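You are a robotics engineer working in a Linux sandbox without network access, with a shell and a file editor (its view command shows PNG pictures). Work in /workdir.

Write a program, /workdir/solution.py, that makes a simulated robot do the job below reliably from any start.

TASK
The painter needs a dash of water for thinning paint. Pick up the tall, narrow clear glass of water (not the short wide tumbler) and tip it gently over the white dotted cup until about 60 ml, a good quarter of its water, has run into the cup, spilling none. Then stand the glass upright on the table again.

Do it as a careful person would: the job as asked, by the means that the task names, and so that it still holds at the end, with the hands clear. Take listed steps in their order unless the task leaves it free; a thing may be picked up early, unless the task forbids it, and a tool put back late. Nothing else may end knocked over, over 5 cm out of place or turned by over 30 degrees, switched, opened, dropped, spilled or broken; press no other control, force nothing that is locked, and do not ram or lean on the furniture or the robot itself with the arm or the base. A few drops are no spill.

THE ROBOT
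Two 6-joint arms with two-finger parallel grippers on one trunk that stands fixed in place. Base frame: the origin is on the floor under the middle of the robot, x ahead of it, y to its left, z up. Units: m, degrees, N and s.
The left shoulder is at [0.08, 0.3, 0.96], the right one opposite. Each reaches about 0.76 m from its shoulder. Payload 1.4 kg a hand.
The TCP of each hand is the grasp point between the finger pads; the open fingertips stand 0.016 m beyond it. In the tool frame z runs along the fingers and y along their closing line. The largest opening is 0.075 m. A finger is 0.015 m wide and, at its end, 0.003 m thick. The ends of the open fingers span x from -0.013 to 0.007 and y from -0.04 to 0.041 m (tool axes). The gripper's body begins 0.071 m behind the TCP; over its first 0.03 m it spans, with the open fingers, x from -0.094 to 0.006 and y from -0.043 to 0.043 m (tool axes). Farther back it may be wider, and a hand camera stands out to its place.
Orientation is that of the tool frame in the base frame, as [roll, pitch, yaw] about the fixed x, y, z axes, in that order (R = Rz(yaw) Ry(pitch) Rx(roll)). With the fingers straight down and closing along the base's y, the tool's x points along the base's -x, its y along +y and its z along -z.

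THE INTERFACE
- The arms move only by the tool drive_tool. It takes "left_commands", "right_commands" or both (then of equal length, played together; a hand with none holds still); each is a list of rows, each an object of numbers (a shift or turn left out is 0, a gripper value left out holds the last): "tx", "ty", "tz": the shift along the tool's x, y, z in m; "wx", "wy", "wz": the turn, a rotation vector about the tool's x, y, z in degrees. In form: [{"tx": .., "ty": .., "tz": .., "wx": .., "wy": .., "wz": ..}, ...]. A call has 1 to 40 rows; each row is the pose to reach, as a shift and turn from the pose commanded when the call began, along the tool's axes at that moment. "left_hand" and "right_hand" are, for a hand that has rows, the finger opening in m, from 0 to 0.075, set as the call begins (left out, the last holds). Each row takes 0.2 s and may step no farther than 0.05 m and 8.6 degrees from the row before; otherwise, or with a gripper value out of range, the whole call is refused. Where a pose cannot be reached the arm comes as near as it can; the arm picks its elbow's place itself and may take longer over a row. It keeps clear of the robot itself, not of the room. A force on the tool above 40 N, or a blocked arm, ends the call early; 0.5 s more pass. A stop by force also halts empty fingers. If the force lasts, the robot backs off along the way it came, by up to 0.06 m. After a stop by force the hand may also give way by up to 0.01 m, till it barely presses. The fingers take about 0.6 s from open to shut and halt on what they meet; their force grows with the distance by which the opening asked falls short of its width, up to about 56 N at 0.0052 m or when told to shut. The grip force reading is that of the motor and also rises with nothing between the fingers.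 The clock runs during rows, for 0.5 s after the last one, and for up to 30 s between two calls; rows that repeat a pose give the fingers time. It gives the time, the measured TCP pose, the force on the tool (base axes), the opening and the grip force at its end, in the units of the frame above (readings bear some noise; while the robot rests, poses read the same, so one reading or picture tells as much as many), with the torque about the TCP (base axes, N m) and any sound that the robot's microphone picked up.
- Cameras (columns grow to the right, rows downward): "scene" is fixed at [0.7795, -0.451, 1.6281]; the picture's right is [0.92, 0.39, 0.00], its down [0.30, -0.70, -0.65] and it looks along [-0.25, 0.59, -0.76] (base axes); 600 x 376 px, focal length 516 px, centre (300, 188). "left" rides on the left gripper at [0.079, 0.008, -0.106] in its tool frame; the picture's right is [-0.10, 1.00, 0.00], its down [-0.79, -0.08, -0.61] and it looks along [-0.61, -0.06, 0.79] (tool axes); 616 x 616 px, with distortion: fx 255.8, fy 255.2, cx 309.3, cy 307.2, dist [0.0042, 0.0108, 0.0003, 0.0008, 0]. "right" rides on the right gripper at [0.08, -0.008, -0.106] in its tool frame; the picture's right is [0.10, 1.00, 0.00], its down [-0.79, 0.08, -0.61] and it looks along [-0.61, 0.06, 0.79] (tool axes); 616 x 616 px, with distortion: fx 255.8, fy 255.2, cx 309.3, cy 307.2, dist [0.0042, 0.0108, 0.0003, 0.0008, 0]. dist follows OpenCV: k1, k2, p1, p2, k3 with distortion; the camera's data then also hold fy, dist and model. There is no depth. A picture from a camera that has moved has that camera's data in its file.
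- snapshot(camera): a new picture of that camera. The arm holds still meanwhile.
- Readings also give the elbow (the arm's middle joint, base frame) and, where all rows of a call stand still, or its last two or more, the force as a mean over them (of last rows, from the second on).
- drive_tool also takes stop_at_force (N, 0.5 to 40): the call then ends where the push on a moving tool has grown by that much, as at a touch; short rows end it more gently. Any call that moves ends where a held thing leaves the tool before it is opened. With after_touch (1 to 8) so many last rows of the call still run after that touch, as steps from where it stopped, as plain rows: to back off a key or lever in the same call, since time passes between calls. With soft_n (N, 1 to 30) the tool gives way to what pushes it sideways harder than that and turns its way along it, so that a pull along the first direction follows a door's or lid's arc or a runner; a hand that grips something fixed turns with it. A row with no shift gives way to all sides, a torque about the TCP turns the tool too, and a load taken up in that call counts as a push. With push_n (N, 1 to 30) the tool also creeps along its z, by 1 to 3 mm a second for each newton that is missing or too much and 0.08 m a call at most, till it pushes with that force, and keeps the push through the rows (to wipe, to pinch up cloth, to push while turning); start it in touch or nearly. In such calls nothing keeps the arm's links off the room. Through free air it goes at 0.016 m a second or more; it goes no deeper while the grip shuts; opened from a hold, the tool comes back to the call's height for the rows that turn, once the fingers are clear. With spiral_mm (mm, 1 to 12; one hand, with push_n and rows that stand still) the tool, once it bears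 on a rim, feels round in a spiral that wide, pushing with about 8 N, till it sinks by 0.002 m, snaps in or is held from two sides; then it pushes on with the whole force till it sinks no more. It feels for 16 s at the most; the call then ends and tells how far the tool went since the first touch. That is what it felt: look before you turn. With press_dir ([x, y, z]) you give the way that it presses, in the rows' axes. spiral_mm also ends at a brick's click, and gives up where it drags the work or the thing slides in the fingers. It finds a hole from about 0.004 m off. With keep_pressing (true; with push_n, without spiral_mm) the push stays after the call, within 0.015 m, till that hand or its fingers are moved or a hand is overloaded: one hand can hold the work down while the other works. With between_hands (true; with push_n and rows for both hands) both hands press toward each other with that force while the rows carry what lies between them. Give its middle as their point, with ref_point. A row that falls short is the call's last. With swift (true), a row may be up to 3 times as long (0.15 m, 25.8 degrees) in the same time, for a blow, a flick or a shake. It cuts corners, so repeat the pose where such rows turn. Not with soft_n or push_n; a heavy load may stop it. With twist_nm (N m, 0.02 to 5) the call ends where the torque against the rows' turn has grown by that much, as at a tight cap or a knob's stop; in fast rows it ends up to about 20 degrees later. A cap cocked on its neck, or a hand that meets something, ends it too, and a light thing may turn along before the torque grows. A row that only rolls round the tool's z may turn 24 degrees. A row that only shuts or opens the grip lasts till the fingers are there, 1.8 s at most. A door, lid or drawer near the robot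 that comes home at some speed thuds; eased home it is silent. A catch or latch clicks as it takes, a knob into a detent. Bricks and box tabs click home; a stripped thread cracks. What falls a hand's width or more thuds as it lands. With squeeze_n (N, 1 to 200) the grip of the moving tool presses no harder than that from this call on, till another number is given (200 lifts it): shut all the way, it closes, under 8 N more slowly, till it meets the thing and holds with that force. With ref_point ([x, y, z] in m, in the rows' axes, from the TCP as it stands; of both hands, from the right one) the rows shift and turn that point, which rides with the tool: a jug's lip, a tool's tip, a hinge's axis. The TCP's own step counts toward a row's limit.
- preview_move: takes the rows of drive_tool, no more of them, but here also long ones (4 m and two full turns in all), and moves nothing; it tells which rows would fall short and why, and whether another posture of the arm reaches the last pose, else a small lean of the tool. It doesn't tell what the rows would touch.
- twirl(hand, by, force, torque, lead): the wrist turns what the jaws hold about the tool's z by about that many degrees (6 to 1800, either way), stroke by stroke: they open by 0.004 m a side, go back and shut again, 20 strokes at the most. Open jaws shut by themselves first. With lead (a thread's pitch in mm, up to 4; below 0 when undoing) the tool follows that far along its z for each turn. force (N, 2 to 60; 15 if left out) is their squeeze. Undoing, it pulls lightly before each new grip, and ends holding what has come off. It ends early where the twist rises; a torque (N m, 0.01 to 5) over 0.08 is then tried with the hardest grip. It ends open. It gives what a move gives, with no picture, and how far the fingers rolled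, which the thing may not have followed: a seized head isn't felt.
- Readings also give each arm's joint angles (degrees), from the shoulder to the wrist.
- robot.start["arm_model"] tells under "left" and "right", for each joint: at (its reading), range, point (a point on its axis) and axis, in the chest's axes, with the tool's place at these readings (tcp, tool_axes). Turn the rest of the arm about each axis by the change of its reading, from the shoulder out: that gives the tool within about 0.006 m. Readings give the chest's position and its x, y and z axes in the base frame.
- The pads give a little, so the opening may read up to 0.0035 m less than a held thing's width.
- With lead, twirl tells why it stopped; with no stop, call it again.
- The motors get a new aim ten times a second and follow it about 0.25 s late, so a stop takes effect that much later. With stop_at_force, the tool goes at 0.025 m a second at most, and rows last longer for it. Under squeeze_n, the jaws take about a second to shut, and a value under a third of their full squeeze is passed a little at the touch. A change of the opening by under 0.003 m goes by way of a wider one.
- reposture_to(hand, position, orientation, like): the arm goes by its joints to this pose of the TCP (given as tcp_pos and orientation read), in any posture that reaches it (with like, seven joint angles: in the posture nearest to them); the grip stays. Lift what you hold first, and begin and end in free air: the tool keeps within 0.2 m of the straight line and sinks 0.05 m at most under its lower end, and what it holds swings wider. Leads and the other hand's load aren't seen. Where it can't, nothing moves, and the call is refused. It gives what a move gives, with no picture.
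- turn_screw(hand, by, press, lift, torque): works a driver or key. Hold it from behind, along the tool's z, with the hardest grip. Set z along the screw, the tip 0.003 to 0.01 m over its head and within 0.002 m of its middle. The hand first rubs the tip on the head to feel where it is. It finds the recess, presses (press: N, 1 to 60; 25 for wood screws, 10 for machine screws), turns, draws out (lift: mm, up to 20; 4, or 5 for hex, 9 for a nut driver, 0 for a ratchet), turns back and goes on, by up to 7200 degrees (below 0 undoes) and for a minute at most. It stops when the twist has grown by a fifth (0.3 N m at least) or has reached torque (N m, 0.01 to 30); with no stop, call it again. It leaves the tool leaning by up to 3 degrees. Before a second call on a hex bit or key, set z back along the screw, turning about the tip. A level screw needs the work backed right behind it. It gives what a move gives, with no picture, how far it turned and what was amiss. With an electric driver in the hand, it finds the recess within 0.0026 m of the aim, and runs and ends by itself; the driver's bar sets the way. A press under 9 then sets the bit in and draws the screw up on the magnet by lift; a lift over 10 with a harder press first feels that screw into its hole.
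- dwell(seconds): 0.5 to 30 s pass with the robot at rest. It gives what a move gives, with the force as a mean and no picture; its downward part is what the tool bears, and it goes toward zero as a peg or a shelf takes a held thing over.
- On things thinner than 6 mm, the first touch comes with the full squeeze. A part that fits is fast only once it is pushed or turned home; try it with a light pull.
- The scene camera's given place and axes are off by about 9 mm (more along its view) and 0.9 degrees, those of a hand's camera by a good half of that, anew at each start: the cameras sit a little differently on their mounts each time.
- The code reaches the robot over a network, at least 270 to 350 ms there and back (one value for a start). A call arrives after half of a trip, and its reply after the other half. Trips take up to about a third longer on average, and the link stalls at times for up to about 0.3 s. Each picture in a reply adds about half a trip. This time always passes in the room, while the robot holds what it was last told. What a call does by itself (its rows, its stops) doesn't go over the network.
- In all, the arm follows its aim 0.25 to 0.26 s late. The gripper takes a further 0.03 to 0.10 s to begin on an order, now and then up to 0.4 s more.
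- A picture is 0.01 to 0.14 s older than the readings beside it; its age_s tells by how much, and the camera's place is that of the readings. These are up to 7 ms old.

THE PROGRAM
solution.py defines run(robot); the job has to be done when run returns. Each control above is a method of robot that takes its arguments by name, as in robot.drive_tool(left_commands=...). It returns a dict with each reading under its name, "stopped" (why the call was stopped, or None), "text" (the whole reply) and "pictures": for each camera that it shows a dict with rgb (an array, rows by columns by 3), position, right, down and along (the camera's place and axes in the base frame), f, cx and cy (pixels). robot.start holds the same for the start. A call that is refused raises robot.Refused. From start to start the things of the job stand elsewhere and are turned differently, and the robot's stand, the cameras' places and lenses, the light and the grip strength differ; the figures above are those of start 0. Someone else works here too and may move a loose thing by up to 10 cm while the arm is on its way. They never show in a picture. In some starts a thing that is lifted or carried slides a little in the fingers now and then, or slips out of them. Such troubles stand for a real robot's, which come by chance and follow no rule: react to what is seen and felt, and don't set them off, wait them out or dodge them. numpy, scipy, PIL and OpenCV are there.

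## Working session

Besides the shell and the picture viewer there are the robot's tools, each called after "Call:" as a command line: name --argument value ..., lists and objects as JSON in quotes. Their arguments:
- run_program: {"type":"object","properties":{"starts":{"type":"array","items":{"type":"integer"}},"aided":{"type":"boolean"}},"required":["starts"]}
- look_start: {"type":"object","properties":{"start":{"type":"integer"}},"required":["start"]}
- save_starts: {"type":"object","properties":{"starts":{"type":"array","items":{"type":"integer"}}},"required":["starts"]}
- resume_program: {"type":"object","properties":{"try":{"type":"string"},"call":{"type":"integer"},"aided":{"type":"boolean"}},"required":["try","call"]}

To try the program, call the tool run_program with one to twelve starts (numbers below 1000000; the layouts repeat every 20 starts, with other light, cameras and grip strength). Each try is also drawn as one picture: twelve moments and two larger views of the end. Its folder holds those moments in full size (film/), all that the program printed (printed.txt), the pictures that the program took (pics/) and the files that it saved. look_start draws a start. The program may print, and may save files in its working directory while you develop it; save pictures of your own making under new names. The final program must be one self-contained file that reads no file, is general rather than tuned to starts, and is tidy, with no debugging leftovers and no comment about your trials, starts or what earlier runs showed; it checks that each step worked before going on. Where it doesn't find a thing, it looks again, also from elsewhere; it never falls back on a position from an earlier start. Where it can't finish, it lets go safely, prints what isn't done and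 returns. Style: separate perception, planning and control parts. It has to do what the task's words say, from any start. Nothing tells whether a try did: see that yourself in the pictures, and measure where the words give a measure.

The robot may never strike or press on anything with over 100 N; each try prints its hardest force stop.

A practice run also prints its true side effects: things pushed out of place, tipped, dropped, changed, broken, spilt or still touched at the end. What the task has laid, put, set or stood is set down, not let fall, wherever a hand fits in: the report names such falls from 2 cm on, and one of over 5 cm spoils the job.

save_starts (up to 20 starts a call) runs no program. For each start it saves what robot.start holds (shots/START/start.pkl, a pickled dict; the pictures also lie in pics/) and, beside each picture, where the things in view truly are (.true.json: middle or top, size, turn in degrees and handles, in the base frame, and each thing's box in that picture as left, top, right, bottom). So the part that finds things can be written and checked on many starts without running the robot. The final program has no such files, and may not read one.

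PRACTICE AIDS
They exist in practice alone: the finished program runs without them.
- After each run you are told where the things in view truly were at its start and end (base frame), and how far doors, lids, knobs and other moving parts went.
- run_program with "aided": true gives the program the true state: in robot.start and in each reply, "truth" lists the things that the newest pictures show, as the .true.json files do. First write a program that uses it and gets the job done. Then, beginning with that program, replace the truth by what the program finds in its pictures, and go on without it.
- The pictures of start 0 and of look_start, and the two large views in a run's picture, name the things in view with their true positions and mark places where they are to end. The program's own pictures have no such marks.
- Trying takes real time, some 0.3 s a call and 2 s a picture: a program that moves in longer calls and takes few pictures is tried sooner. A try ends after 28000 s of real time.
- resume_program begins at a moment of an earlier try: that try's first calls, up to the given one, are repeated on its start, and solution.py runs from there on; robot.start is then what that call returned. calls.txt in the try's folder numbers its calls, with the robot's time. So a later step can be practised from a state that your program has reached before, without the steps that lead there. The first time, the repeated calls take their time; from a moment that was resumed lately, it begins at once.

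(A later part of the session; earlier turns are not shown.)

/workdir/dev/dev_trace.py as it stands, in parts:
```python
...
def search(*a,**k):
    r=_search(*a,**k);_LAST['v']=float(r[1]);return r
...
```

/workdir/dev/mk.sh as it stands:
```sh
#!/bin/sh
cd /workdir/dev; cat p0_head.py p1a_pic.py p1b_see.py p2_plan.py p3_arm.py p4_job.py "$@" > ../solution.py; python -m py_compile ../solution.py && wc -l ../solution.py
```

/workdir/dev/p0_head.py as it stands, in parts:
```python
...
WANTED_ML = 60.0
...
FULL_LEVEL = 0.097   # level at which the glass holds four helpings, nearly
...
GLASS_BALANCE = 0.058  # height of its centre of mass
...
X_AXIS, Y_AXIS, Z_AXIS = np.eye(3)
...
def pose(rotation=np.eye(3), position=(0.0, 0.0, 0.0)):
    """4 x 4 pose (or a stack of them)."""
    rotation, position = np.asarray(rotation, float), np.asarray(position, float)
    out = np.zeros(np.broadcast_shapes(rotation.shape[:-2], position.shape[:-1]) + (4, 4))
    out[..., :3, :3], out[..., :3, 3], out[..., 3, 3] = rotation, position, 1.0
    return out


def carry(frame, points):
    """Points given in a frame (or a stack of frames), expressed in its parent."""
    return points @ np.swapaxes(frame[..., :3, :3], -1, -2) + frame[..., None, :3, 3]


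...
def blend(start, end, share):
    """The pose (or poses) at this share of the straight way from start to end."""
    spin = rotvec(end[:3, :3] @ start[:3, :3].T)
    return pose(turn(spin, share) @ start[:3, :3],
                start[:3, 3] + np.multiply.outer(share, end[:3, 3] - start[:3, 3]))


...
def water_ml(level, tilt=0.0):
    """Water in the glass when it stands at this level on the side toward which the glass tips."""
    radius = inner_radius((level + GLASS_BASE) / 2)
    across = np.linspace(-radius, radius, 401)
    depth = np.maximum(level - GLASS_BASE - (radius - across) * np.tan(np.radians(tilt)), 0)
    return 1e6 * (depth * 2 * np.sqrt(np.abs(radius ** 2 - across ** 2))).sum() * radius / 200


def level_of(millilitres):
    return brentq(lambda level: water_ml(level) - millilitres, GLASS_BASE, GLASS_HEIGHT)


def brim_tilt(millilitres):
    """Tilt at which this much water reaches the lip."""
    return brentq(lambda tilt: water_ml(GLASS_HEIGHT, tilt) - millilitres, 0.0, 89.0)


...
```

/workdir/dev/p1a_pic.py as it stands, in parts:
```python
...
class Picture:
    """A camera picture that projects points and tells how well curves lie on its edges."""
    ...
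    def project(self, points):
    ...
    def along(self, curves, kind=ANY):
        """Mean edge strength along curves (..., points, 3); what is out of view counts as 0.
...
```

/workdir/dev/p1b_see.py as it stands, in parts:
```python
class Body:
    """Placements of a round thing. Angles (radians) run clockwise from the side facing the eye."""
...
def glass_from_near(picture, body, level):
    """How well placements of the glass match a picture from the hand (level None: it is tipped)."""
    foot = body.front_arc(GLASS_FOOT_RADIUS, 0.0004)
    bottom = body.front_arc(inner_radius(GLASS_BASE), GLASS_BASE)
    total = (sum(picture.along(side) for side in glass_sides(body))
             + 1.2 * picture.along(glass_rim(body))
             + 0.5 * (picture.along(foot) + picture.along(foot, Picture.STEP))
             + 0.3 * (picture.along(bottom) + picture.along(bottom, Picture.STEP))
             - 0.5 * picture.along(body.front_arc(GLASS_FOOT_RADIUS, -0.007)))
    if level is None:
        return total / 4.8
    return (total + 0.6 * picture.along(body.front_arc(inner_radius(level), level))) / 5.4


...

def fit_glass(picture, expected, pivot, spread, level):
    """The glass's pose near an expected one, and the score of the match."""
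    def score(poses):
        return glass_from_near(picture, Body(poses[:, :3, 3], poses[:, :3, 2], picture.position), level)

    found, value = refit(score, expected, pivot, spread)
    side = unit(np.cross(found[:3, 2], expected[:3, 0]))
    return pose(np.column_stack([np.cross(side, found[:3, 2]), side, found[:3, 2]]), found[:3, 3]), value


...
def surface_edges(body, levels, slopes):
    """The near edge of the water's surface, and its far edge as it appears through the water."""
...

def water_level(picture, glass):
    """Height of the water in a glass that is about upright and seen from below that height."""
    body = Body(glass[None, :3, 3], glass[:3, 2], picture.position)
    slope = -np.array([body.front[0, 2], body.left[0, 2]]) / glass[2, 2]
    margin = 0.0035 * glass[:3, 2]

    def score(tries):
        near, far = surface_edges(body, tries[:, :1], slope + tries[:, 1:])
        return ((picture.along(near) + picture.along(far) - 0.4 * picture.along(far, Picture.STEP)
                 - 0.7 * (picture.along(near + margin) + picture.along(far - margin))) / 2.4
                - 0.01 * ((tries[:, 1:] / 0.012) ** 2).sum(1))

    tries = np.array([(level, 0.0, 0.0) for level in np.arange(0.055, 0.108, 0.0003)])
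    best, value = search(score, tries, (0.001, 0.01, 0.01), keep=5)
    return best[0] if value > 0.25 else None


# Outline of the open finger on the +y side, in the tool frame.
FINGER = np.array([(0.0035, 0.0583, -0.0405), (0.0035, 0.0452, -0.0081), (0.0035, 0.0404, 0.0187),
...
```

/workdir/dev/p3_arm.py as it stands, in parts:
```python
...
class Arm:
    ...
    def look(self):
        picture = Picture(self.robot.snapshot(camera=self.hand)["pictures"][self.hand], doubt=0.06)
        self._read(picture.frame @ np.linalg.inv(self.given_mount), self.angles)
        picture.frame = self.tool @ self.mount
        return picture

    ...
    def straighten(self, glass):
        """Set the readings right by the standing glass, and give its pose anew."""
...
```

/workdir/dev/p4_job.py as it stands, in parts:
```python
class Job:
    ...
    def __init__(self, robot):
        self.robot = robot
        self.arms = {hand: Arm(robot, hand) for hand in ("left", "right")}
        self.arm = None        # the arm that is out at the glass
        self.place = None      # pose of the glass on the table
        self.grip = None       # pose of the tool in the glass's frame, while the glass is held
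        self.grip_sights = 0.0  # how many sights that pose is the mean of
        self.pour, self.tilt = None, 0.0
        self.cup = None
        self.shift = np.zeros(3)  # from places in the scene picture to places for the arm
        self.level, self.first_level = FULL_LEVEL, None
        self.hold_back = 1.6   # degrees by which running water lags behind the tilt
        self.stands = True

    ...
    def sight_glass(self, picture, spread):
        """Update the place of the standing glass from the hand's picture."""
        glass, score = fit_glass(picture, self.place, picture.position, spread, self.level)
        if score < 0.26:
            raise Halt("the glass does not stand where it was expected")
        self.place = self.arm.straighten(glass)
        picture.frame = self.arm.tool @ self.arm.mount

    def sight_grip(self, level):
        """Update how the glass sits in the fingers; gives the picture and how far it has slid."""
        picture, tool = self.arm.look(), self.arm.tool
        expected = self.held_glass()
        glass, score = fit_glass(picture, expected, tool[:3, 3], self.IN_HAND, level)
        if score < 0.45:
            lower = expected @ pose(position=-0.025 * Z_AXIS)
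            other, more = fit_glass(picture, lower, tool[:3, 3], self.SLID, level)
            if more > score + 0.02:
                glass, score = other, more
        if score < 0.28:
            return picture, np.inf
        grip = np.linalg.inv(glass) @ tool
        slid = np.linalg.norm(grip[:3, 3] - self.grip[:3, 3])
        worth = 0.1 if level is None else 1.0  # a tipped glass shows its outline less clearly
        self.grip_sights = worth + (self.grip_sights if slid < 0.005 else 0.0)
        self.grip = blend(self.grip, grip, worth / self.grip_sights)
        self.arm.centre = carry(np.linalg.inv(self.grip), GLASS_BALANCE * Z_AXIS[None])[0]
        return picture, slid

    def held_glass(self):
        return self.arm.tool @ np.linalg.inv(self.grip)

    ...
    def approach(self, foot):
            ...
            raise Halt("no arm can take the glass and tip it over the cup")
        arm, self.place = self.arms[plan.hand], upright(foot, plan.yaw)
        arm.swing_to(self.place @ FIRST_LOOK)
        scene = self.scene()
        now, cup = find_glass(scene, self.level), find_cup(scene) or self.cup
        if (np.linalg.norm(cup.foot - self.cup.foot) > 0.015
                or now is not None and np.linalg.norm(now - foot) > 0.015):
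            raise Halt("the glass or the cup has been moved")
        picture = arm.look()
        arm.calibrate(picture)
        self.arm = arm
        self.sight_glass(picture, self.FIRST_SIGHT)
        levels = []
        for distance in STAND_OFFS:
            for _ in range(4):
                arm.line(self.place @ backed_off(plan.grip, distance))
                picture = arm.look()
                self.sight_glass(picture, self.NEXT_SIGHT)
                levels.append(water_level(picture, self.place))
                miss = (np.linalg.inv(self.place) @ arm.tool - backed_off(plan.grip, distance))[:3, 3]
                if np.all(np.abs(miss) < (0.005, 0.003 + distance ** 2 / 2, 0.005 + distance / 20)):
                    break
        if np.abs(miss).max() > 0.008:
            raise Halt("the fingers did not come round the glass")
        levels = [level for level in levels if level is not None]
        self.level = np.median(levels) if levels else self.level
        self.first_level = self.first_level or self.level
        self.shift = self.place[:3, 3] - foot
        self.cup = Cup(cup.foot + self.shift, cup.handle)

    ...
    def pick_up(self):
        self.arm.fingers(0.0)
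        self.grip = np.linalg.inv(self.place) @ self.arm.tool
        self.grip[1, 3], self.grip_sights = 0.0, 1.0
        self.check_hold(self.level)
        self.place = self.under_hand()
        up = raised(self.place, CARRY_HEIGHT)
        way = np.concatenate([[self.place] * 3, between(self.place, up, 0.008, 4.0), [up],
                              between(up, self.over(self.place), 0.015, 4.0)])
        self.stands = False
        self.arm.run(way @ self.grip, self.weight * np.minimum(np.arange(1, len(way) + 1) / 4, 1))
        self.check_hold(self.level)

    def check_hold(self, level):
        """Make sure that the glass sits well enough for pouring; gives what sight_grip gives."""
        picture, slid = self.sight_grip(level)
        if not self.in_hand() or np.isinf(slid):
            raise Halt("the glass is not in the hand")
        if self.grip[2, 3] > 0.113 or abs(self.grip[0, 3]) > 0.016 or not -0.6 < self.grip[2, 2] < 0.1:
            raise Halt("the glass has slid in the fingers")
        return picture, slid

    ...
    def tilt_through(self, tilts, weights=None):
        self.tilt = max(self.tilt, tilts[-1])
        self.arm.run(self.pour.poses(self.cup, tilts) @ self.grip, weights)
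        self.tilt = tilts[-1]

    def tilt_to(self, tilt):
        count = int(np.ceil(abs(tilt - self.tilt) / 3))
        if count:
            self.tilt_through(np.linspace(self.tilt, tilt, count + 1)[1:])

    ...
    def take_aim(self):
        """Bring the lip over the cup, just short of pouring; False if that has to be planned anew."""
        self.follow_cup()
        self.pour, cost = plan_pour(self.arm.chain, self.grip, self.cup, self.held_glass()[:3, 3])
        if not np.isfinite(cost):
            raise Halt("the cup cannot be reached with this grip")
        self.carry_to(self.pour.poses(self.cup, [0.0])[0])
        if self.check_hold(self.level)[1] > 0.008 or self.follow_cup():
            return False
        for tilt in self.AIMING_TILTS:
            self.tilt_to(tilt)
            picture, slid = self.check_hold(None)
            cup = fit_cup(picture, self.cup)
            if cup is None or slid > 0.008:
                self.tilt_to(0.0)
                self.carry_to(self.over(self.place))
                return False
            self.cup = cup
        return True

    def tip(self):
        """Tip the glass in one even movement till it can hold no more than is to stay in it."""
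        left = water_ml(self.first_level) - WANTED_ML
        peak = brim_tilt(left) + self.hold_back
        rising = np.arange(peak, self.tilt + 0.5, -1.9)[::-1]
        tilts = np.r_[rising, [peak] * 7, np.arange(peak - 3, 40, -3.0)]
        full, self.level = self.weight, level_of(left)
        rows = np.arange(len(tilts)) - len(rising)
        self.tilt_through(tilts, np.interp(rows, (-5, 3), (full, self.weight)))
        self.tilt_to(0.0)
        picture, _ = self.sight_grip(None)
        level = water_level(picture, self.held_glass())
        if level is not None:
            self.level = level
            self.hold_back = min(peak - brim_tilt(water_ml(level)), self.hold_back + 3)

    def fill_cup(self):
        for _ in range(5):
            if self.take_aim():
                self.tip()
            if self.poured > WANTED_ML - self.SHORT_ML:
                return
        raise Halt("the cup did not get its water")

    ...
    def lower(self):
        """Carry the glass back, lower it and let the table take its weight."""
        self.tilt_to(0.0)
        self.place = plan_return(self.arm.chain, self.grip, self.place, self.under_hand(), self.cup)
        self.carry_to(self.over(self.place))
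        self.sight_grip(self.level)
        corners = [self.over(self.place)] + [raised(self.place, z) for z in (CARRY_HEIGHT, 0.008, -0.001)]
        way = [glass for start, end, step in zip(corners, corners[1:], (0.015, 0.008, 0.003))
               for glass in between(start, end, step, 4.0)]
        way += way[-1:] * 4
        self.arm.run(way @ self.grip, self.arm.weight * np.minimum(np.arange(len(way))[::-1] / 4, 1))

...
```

```bash
cd /workdir/dev; python3 - <<'E'
s=open('p1b_see.py').read()
a=s.index('def water_level(');b=s.index('# Outline of the open finger')
s=s[:a]+'''def water_level(picture, glass, expected):
    """Height of the water in a glass that is about upright and seen from below that height, or None."""
    body = Body(glass[None, :3, 3], glass[:3, 2], picture.position)
    slope = -np.array([body.front[0, 2], body.left[0, 2]]) / glass[2, 2]
    margin = 0.0035 * glass[:3, 2]

    def score(tries):
        near, far = surface_edges(body, tries[:, :1], slope + tries[:, 1:])
        apart = np.linalg.norm(picture.project(near) - picture.project(far), axis=2).max(1)
        distinct = np.clip(apart / 4 - 0.3, 0, 1)  # seen edge-on, the two are one edge
        edges = picture.along(near) + distinct * (picture.along(far) - 0.4 * picture.along(far, Picture.STEP))
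        clutter = picture.along(near + margin) + picture.along(far - margin)
        return ((edges - 0.7 * clutter) / 2.4 - 0.01 * ((tries[:, 1:] / 0.012) ** 2).sum(1)
                - 0.1 * np.minimum(((tries[:, 0] - expected) / 0.01) ** 2, 1))

    levels = np.arange(expected - 0.012, FULL_LEVEL + 0.009, 0.0003)
    best, value = search(score, np.outer(levels, X_AXIS), (0.001, 0.01, 0.01), keep=5)
    return best[0] if value > 0.28 else None


'''+s[b:]
s=s.replace('''(level None: it is tipped)."""''','''(level None: not known)."""''')
open('p1b_see.py','w').write(s)

s=open('p4_job.py').read()
a=s.index('    def sight_grip(self, level):');b=s.index('    def held_glass(self):')
s=s[:a]+'''    def sight_grip(self):
        """Update the held glass's seat and its water level; gives the picture and how far it has slid."""
        picture, tool = self.arm.look(), self.arm.tool
        expected = self.held_glass()
        glass, score = fit_glass(picture, expected, tool[:3, 3], self.IN_HAND)
        if score < 0.45:
            other, more = fit_glass(picture, expected @ pose(position=-0.025 * Z_AXIS), tool[:3, 3], self.SLID)
            if more > score + 0.02:
                glass, score = other, more
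        if score < 0.26:
            return picture, np.inf
        grip = np.linalg.inv(glass) @ tool
        slid = max(np.linalg.norm(grip[:3, 3] - self.grip[:3, 3]),
                   0.09 * np.linalg.norm(glass[:3, 2] - expected[:3, 2]))
        worth = 0.1 if self.tilt else 1.0  # a tipped glass shows its outline less clearly
        self.grip_sights = worth + (self.grip_sights if slid < 0.0035 else 0.0)
        self.grip = blend(self.grip, grip, worth / self.grip_sights)
        self.arm.centre = carry(np.linalg.inv(self.grip), GLASS_BALANCE * Z_AXIS[None])[0]
        level = None if self.tilt else water_level(picture, glass, self.level)
        if level is not None:
            self.levels_seen.append(level)
            self.level = np.median(self.levels_seen)
        return picture, slid

'''+s[b:]
s=s.replace("self.sight_grip(self.level)","self.sight_grip()").replace("self.sight_grip(level)","self.sight_grip()").replace("self.sight_grip(None)","self.sight_grip()")
s=s.replace("self.check_hold(self.level)","self.check_hold()").replace("self.check_hold(None)","self.check_hold()").replace("def check_hold(self, level):","def check_hold(self):")
s=s.replace('''        levels = []
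        for distance''','''        for distance''')
s=s.replace('''                picture = arm.look()
                self.sight_glass(picture, self.NEXT_SIGHT)
                levels.append(water_level(picture, self.place))
''','''                self.sight_glass(arm.look(), self.NEXT_SIGHT)
''')
s=s.replace('''        levels = [level for level in levels if level is not None]
        self.level = np.median(levels) if levels else self.level
        self.first_level = self.first_level or self.level
''','')
s=s.replace('''        self.place = self.arm.straighten(glass)
        picture.frame = self.arm.tool @ self.arm.mount
''','''        self.place = self.arm.straighten(glass)
''')
s=s.replace('''            picture = arm.look()
            self.sight_glass(picture, self.FIRST_SIGHT)
            self.level = water_level(picture, self.place) or self.level
''','''            self.sight_glass(arm.look(), self.FIRST_SIGHT)
''')
a=s.index('    def tip(self):');b=s.index('    def fill_cup(self):')
s=s[:a]+'''    def tip(self):
        """Tip the glass in one even movement till it can hold no more than is to stay in it."""
        self.first_level = self.first_level or self.level
        left = water_ml(self.first_level) - WANTED_ML
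        peak = brim_tilt(left) + self.hold_back
        rising = np.arange(peak, self.tilt + 0.5, -1.9)[::-1]
        tilts = np.r_[rising, [peak] * 7, np.arange(peak - 3, 40, -3.0)]
        before = self.weight
        self.level, self.levels_seen = level_of(left), []
        self.tilt_through(tilts, np.interp(np.arange(len(tilts)) - len(rising), (-5, 3), (before, self.weight)))
        self.tilt_to(0.0)
        self.sight_grip()
        self.hold_back = min(peak - brim_tilt(water_ml(self.level)), self.hold_back + 2)

'''+s[b:]
s=s.replace("self.hold_back = 1.6 ","self.hold_back = 2.0 ")
s=s.replace('''        self.level, self.first_level = FULL_LEVEL, None
''','''        self.level, self.first_level = FULL_LEVEL, None
        self.levels_seen = []  # since the last pour
''')
open('p4_job.py','w').write(s)
s=open('p1b_see.py').read()
s=s.replace("def fit_glass(picture, expected, pivot, spread, level):","def fit_glass(picture, expected, pivot, spread, level=None):")
open('p1b_see.py','w').write(s)
E
./mk.sh dev_trace.py; grep -n "level" p4_job.py | cut -c1-130
```

```text
1222 ../solution.py
23:        self.level, self.first_level = FULL_LEVEL, None
24:        self.levels_seen = []  # since the last pour
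30:        return 0.0 if self.first_level is None else water_ml(self.first_level) - water_ml(self.level)
34:        return GLASS_WEIGHT + 0.0098 * water_ml(self.level)
57:            foot = find_glass(picture, self.level) if foot is None else foot
65:        glass, score = fit_glass(picture, self.place, picture.position, spread, self.level)
71:        """Update the held glass's seat and its water level; gives the picture and how far it has slid."""
88:        level = None if self.tilt else water_level(picture, glass, self.level)
89:        if level is not None:
90:            self.levels_seen.append(level)
91:            self.level = np.median(self.levels_seen)
118:        now, cup = find_glass(scene, self.level), find_cup(scene) or self.cup
211:        self.first_level = self.first_level or self.level
212:        left = water_ml(self.first_level) - WANTED_ML
217:        self.level, self.levels_seen = level_of(left), []
221:        self.hold_back = min(peak - brim_tilt(water_ml(self.level)), self.hold_back + 2)
289:        self.stands = self.stands or find_glass(self.scene(), self.level) is not None
```

Call:
run_program --starts '[41,47,49,51,52,53]' --aided true

```text
start 41: the program ran to its end; ended at 114 s after 39 calls; force stops 0; side effects: none; picture: runs/015_start41/film.png
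truly, at the start (base frame, m): tall glass middle [0.594, 0.041, 0.835], turned -87.0 degrees; dotted coffee cup middle [0.602, 0.161, 0.798], turned 79.0 degrees; painting table top [0.82, 0.25, 0.76], turned -90.0 degrees; title card middle [0.675, -0.325, 0.762], its own corners [[0.635, -0.263, 0.76], [0.639, -0.39, 0.76], [0.715, -0.387, 0.76], [0.711, -0.26, 0.76]], 100% lying open; eraser middle [0.7, -0.22, 0.766], turned -164.0 degrees; daisy sketch card middle [0.69, -0.135, 0.762], its own corners [[0.641, -0.094, 0.76], [0.634, -0.167, 0.76], [0.739, -0.176, 0.76], [0.745, -0.103, 0.76]], 100% lying open; ink pad middle [0.71, -0.475, 0.768], turned -90.0 degrees; plum paint marker middle [0.744, 0.313, 0.767], turned -125.0 degrees; white paint marker middle [0.758, 0.299, 0.768], turned -155.0 degrees; stained backing sheet middle [0.776, 0.28, 0.76], its own corners [[0.666, 0.385, 0.76], [0.644, 0.205, 0.761], [0.887, 0.175, 0.761], [0.909, 0.356, 0.76]], 100% lying open; pink marker cap middle [0.778, 0.211, 0.768], turned 147.0 degrees; drawing pencil middle [0.79, -0.28, 0.764], turned -78.0 degrees; blank watercolour card middle [0.7, 0.585, 0.761], its own corners [[0.645, 0.618, 0.76], [0.65, 0.545, 0.76], [0.755, 0.552, 0.76], [0.75, 0.626, 0.76]], 100% lying open; flower painting middle [0.818, 0.284, 0.762], its own corners [[0.739, 0.342, 0.761], [0.739, 0.226, 0.761], [0.898, 0.226, 0.763], [0.897, 0.342, 0.766]], 100% lying open; pink paint marker middle [0.806, 0.161, 0.766], turned -110.0 degrees; paper test strip middle [0.762, 0.069, 0.761], its own corners [[0.749, 0.148, 0.76], [0.754, -0.01, 0.76], [0.776, -0.009, 0.76], [0.77, 0.148, 0.76]], 100% lying open
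truly, at the end (base frame, m): tall glass middle [0.595, 0.039, 0.835], turned -87.0 degrees; dotted coffee cup middle [0.602, 0.161, 0.798], turned 79.0 degrees; painting table top [0.82, 0.25, 0.76], turned -90.0 degrees; daisy sketch card middle [0.69, -0.135, 0.762], its own corners [[0.641, -0.094, 0.76], [0.634, -0.167, 0.76], [0.739, -0.176, 0.76], [0.745, -0.103, 0.76]], 100% lying open; eraser middle [0.7, -0.22, 0.766], turned -164.0 degrees; title card middle [0.675, -0.325, 0.762], its own corners [[0.635, -0.263, 0.76], [0.639, -0.39, 0.76], [0.715, -0.387, 0.76], [0.711, -0.26, 0.76]], 100% lying open; paper test strip middle [0.762, 0.069, 0.761], its own corners [[0.749, 0.148, 0.76], [0.754, -0.01, 0.76], [0.776, -0.009, 0.76], [0.77, 0.148, 0.76]], 100% lying open; drawing pencil middle [0.79, -0.28, 0.764], turned -78.0 degrees; gold marker cap middle [0.852, -0.046, 0.768], turned -124.0 degrees; orange paint marker middle [0.848, 0.056, 0.767], turned -123.0 degrees; gold metallic marker middle [0.878, -0.006, 0.767], turned -124.0 degrees; yellow paint marker middle [0.843, 0.106, 0.767], turned -123.0 degrees; pink paint marker middle [0.806, 0.161, 0.766], turned -110.0 degrees; orange marker cap middle [0.874, 0.097, 0.767], turned -123.0 degrees; pink marker cap middle [0.778, 0.211, 0.768], turned 147.0 degrees; red paint marker middle [0.875, 0.125, 0.767], turned -126.0 degrees
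About 60 ml have left the glass.

start 47: the program ran to its end; ended at 185 s after 63 calls; force stops 0; side effects: spilled 1 ml, and the words allow no drop; picture: runs/015_start47/film.png
truly, at the start (base frame, m): tall glass middle [0.564, -0.015, 0.835], turned 29.0 degrees; dotted coffee cup middle [0.588, 0.209, 0.798], turned 66.0 degrees; painting table top [0.87, 0.25, 0.76], turned -90.0 degrees; title card middle [0.725, -0.325, 0.762], its own corners [[0.685, -0.263, 0.76], [0.689, -0.39, 0.76], [0.765, -0.387, 0.76], [0.761, -0.26, 0.76]], 100% lying open; eraser middle [0.75, -0.22, 0.766], turned -164.0 degrees; daisy sketch card middle [0.74, -0.135, 0.762], its own corners [[0.691, -0.094, 0.76], [0.684, -0.167, 0.76], [0.789, -0.176, 0.76], [0.795, -0.103, 0.76]], 100% lying open; plum paint marker middle [0.794, 0.313, 0.767], turned -125.0 degrees; white paint marker middle [0.808, 0.299, 0.768], turned -155.0 degrees; plum marker cap middle [0.813, 0.357, 0.769], turned -126.0 degrees; white marker cap middle [0.825, 0.344, 0.769], turned -155.0 degrees; stained backing sheet middle [0.826, 0.28, 0.76], its own corners [[0.716, 0.385, 0.76], [0.694, 0.205, 0.761], [0.937, 0.175, 0.761], [0.959, 0.356, 0.76]], 100% lying open
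truly, at the end (base frame, m): tall glass middle [0.54, -0.005, 0.835], turned 44.0 degrees; dotted coffee cup middle [0.588, 0.209, 0.798], turned 66.0 degrees; daisy sketch card middle [0.74, -0.135, 0.762], its own corners [[0.691, -0.094, 0.76], [0.684, -0.167, 0.76], [0.789, -0.176, 0.76], [0.795, -0.103, 0.76]], 100% lying open; paper test strip middle [0.812, 0.069, 0.761], its own corners [[0.799, 0.148, 0.76], [0.804, -0.01, 0.76], [0.826, -0.009, 0.76], [0.82, 0.148, 0.76]], 100% lying open
Trouble: the glass is not in the hand.
Trouble: the left arm was stopped: stopped in row 14 (left hand): the arm was blocked; the commanded pose is now the measured one.
Trouble: the left arm was stopped: stopped in row 9 (left hand): the held thing left the tool; the commanded pose is now the measured one.
About 59 ml have left the glass.

start 49: the program ran to its end; ended at 168 s after 58 calls; force stops 0; side effects: none; picture: runs/015_start49/film.png
truly, at the start (base frame, m): tall glass middle [0.556, -0.084, 0.835], turned -104.0 degrees; dotted coffee cup middle [0.542, 0.162, 0.798], turned 162.0 degrees; painting table top [0.77, 0.2, 0.76], turned -90.0 degrees; title card middle [0.625, -0.375, 0.762], its own corners [[0.585, -0.313, 0.76], [0.589, -0.44, 0.76], [0.665, -0.437, 0.76], [0.661, -0.31, 0.76]], 100% lying open; eraser middle [0.65, -0.27, 0.766], turned -164.0 degrees; daisy sketch card middle [0.64, -0.185, 0.762], its own corners [[0.591, -0.144, 0.76], [0.584, -0.217, 0.76], [0.689, -0.226, 0.76], [0.695, -0.153, 0.76]], 100% lying open; plum paint marker middle [0.694, 0.263, 0.767], turned -125.0 degrees; white paint marker middle [0.708, 0.249, 0.768], turned -155.0 degrees; plum marker cap middle [0.713, 0.307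, 0.769], turned -126.0 degrees; ink pad middle [0.66, -0.525, 0.768], turned -90.0 degrees; white marker cap middle [0.725, 0.294, 0.769], turned -155.0 degrees; stained backing sheet middle [0.726, 0.23, 0.76], its own corners [[0.616, 0.335, 0.76], [0.594, 0.155, 0.761], [0.837, 0.125, 0.761], [0.859, 0.306, 0.76]], 100% lying open; drawing pencil middle [0.74, -0.33, 0.764], turned -78.0 degrees; blank watercolour card middle [0.65, 0.535, 0.761], its own corners [[0.595, 0.568, 0.76], [0.6, 0.495, 0.76], [0.705, 0.502, 0.76], [0.7, 0.576, 0.76]], 100% lying open; dark blue marker cap middle [0.742, 0.378, 0.767], turned -37.0 degrees; pink marker cap middle [0.728, 0.161, 0.768], turned 147.0 degrees
truly, at the end (base frame, m): tall glass middle [0.547, -0.073, 0.835], turned -111.0 degrees; dotted coffee cup middle [0.542, 0.162, 0.798], turned 162.0 degrees; paper test strip middle [0.712, 0.019, 0.761], its own corners [[0.699, 0.098, 0.76], [0.704, -0.06, 0.76], [0.726, -0.059, 0.76], [0.72, 0.098, 0.76]], 100% lying open; daisy sketch card middle [0.64, -0.185, 0.762], its own corners [[0.591, -0.144, 0.76], [0.584, -0.217, 0.76], [0.689, -0.226, 0.76], [0.695, -0.153, 0.76]], 100% lying open; pink marker cap middle [0.728, 0.161, 0.768], turned 147.0 degrees; pink paint marker middle [0.756, 0.111, 0.766], turned -110.0 degrees; yellow paint marker middle [0.793, 0.056, 0.767], turned -123.0 degrees; eraser middle [0.65, -0.27, 0.766], turned -164.0 degrees; orange paint marker middle [0.798, 0.006, 0.767], turned -123.0 degrees; title card middle [0.625, -0.375, 0.762], its own corners [[0.585, -0.313, 0.76], [0.589, -0.44, 0.76], [0.665, -0.437, 0.76], [0.661, -0.31, 0.76]], 100% lying open; stained backing sheet middle [0.726, 0.23, 0.76], its own corners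 [[0.616, 0.335, 0.76], [0.594, 0.155, 0.761], [0.837, 0.125, 0.761], [0.859, 0.306, 0.76]], 100% lying open; gold marker cap middle [0.802, -0.096, 0.768], turned -124.0 degrees; ink pad middle [0.66, -0.525, 0.768], turned -90.0 degrees; red paint marker middle [0.825, 0.075, 0.767], turned -126.0 degrees; orange marker cap middle [0.824, 0.047, 0.767], turned -123.0 degrees; yellow marker cap middle [0.82, 0.096, 0.767], turned -123.0 degrees
Trouble: the glass has slid in the fingers.
About 58 ml have left the glass.

start 51: the program ran to its end; ended at 104 s after 35 calls; force stops 0; side effects: none; picture: runs/015_start51/film.png
truly, at the start (base frame, m): tall glass middle [0.534, -0.072, 0.835], turned -109.0 degrees; dotted coffee cup middle [0.557, 0.076, 0.798], turned 164.0 degrees; painting table top [0.82, 0.2, 0.76], turned -90.0 degrees; title card middle [0.675, -0.375, 0.762], its own corners [[0.635, -0.313, 0.76], [0.639, -0.44, 0.76], [0.715, -0.437, 0.76], [0.711, -0.31, 0.76]], 100% lying open; eraser middle [0.7, -0.27, 0.766], turned -164.0 degrees; daisy sketch card middle [0.69, -0.185, 0.762], its own corners [[0.641, -0.144, 0.76], [0.634, -0.217, 0.76], [0.739, -0.226, 0.76], [0.745, -0.153, 0.76]], 100% lying open; plum paint marker middle [0.744, 0.263, 0.767], turned -125.0 degrees; white paint marker middle [0.758, 0.249, 0.768], turned -155.0 degrees; plum marker cap middle [0.763, 0.307, 0.769], turned -126.0 degrees; ink pad middle [0.71, -0.525, 0.768], turned -90.0 degrees; white marker cap middle [0.775, 0.294, 0.769], turned -155.0 degrees; blank watercolour card middle [0.7, 0.535, 0.761], its own corners [[0.645, 0.568, 0.76], [0.65, 0.495, 0.76], [0.755, 0.502, 0.76], [0.75, 0.576, 0.76]], 100%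 lying open; stained backing sheet middle [0.776, 0.23, 0.76], its own corners [[0.666, 0.335, 0.76], [0.644, 0.155, 0.761], [0.887, 0.125, 0.761], [0.909, 0.306, 0.76]], 100% lying open; drawing pencil middle [0.79, -0.33, 0.764], turned -78.0 degrees; dark blue marker cap middle [0.792, 0.378, 0.767], turned -37.0 degrees; pink marker cap middle [0.778, 0.161, 0.768], turned 147.0 degrees
truly, at the end (base frame, m): tall glass middle [0.535, -0.073, 0.835], turned -110.0 degrees; dotted coffee cup middle [0.557, 0.076, 0.798], turned 164.0 degrees; painting table top [0.82, 0.2, 0.76], turned -90.0 degrees; daisy sketch card middle [0.69, -0.185, 0.762], its own corners [[0.641, -0.144, 0.76], [0.634, -0.217, 0.76], [0.739, -0.226, 0.76], [0.745, -0.153, 0.76]], 100% lying open; eraser middle [0.7, -0.27, 0.766], turned -164.0 degrees; drawing pencil middle [0.79, -0.33, 0.764], turned -78.0 degrees; paper test strip middle [0.762, 0.019, 0.761], its own corners [[0.749, 0.098, 0.76], [0.754, -0.06, 0.76], [0.776, -0.059, 0.76], [0.77, 0.098, 0.76]], 100% lying open
About 76 ml have left the glass.

start 52: the program ran to its end; ended at 107 s after 35 calls; force stops 0; side effects: none; picture: runs/015_start52/film.png
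truly, at the start (base frame, m): tall glass middle [0.526, -0.098, 0.835], turned 159.0 degrees; dotted coffee cup middle [0.551, 0.069, 0.798], turned -147.0 degrees; painting table top [0.82, 0.2, 0.76], turned -90.0 degrees; title card middle [0.675, -0.375, 0.762], its own corners [[0.635, -0.313, 0.76], [0.639, -0.44, 0.76], [0.715, -0.437, 0.76], [0.711, -0.31, 0.76]], 100% lying open; eraser middle [0.7, -0.27, 0.766], turned -164.0 degrees; daisy sketch card middle [0.69, -0.185, 0.762], its own corners [[0.641, -0.144, 0.76], [0.634, -0.217, 0.76], [0.739, -0.226, 0.76], [0.745, -0.153, 0.76]], 100% lying open; plum paint marker middle [0.744, 0.263, 0.767], turned -125.0 degrees; white paint marker middle [0.758, 0.249, 0.768], turned -155.0 degrees; plum marker cap middle [0.763, 0.307, 0.769], turned -126.0 degrees; ink pad middle [0.71, -0.525, 0.768], turned -90.0 degrees; white marker cap middle [0.775, 0.294, 0.769], turned -155.0 degrees; blank watercolour card middle [0.7, 0.535, 0.761], its own corners [[0.645, 0.568, 0.76], [0.65, 0.495, 0.76], [0.755, 0.502, 0.76], [0.75, 0.576, 0.76]], 100% lying open; stained backing sheet middle [0.776, 0.23, 0.76], its own corners [[0.666, 0.335, 0.76], [0.644, 0.155, 0.761], [0.887, 0.125, 0.761], [0.909, 0.306, 0.76]], 100% lying open; drawing pencil middle [0.79, -0.33, 0.764], turned -78.0 degrees; dark blue marker cap middle [0.792, 0.378, 0.767], turned -37.0 degrees; pink marker cap middle [0.778, 0.161, 0.768], turned 147.0 degrees
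truly, at the end (base frame, m): tall glass middle [0.528, -0.099, 0.835], turned 160.0 degrees; dotted coffee cup middle [0.551, 0.069, 0.798], turned -147.0 degrees; painting table top [0.82, 0.2, 0.76], turned -90.0 degrees; daisy sketch card middle [0.69, -0.185, 0.762], its own corners [[0.641, -0.144, 0.76], [0.634, -0.217, 0.76], [0.739, -0.226, 0.76], [0.745, -0.153, 0.76]], 100% lying open; paper test strip middle [0.762, 0.019, 0.761], its own corners [[0.749, 0.098, 0.76], [0.754, -0.06, 0.76], [0.776, -0.059, 0.76], [0.77, 0.098, 0.76]], 100% lying open; eraser middle [0.7, -0.27, 0.766], turned -164.0 degrees; pink marker cap middle [0.778, 0.161, 0.768], turned 147.0 degrees; pink paint marker middle [0.806, 0.111, 0.766], turned -110.0 degrees; title card middle [0.675, -0.375, 0.762], its own corners [[0.635, -0.313, 0.76], [0.639, -0.44, 0.76], [0.715, -0.437, 0.76], [0.711, -0.31, 0.76]], 100% lying open; plum paint marker middle [0.744, 0.263, 0.767], turned -125.0 degrees; white paint marker middle [0.758, 0.249, 0.768], turned -155.0 degrees
About 58 ml have left the glass.

start 53: the program ran to its end; ended at 164 s after 59 calls; force stops 0; side effects: none; picture: runs/015_start53/film.png
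truly, at the start (base frame, m): tall glass middle [0.585, -0.101, 0.835], turned -96.0 degrees; dotted coffee cup middle [0.608, 0.068, 0.798], turned -51.0 degrees; title card middle [0.725, -0.375, 0.762], its own corners [[0.685, -0.313, 0.76], [0.689, -0.44, 0.76], [0.765, -0.437, 0.76], [0.761, -0.31, 0.76]], 100% lying open; eraser middle [0.75, -0.27, 0.766], turned -164.0 degrees; daisy sketch card middle [0.74, -0.185, 0.762], its own corners [[0.691, -0.144, 0.76], [0.684, -0.217, 0.76], [0.789, -0.226, 0.76], [0.795, -0.153, 0.76]], 100% lying open; plum paint marker middle [0.794, 0.263, 0.767], turned -125.0 degrees; white paint marker middle [0.808, 0.249, 0.768], turned -155.0 degrees; plum marker cap middle [0.813, 0.307, 0.769], turned -126.0 degrees; blank watercolour card middle [0.75, 0.535, 0.761], its own corners [[0.695, 0.568, 0.76], [0.7, 0.495, 0.76], [0.805, 0.502, 0.76], [0.8, 0.576, 0.76]], 100% lying open; white marker cap middle [0.825, 0.294, 0.769], turned -155.0 degrees
truly, at the end (base frame, m): tall glass middle [0.584, -0.1, 0.835], turned -91.0 degrees; dotted coffee cup middle [0.608, 0.068, 0.798], turned -51.0 degrees; daisy sketch card middle [0.74, -0.185, 0.762], its own corners [[0.691, -0.144, 0.76], [0.684, -0.217, 0.76], [0.789, -0.226, 0.76], [0.795, -0.153, 0.76]], 100% lying open; paper test strip middle [0.812, 0.019, 0.761], its own corners [[0.799, 0.098, 0.76], [0.804, -0.06, 0.76], [0.826, -0.059, 0.76], [0.82, 0.098, 0.76]], 100% lying open; eraser middle [0.75, -0.27, 0.766], turned -164.0 degrees; plum paint marker middle [0.794, 0.263, 0.767], turned -125.0 degrees; white paint marker middle [0.808, 0.249, 0.768], turned -155.0 degrees
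Trouble: the left arm was stopped: stopped in row 12 (left hand): the held thing left the tool; the commanded pose is now the measured one.
About 62 ml have left the glass.
```

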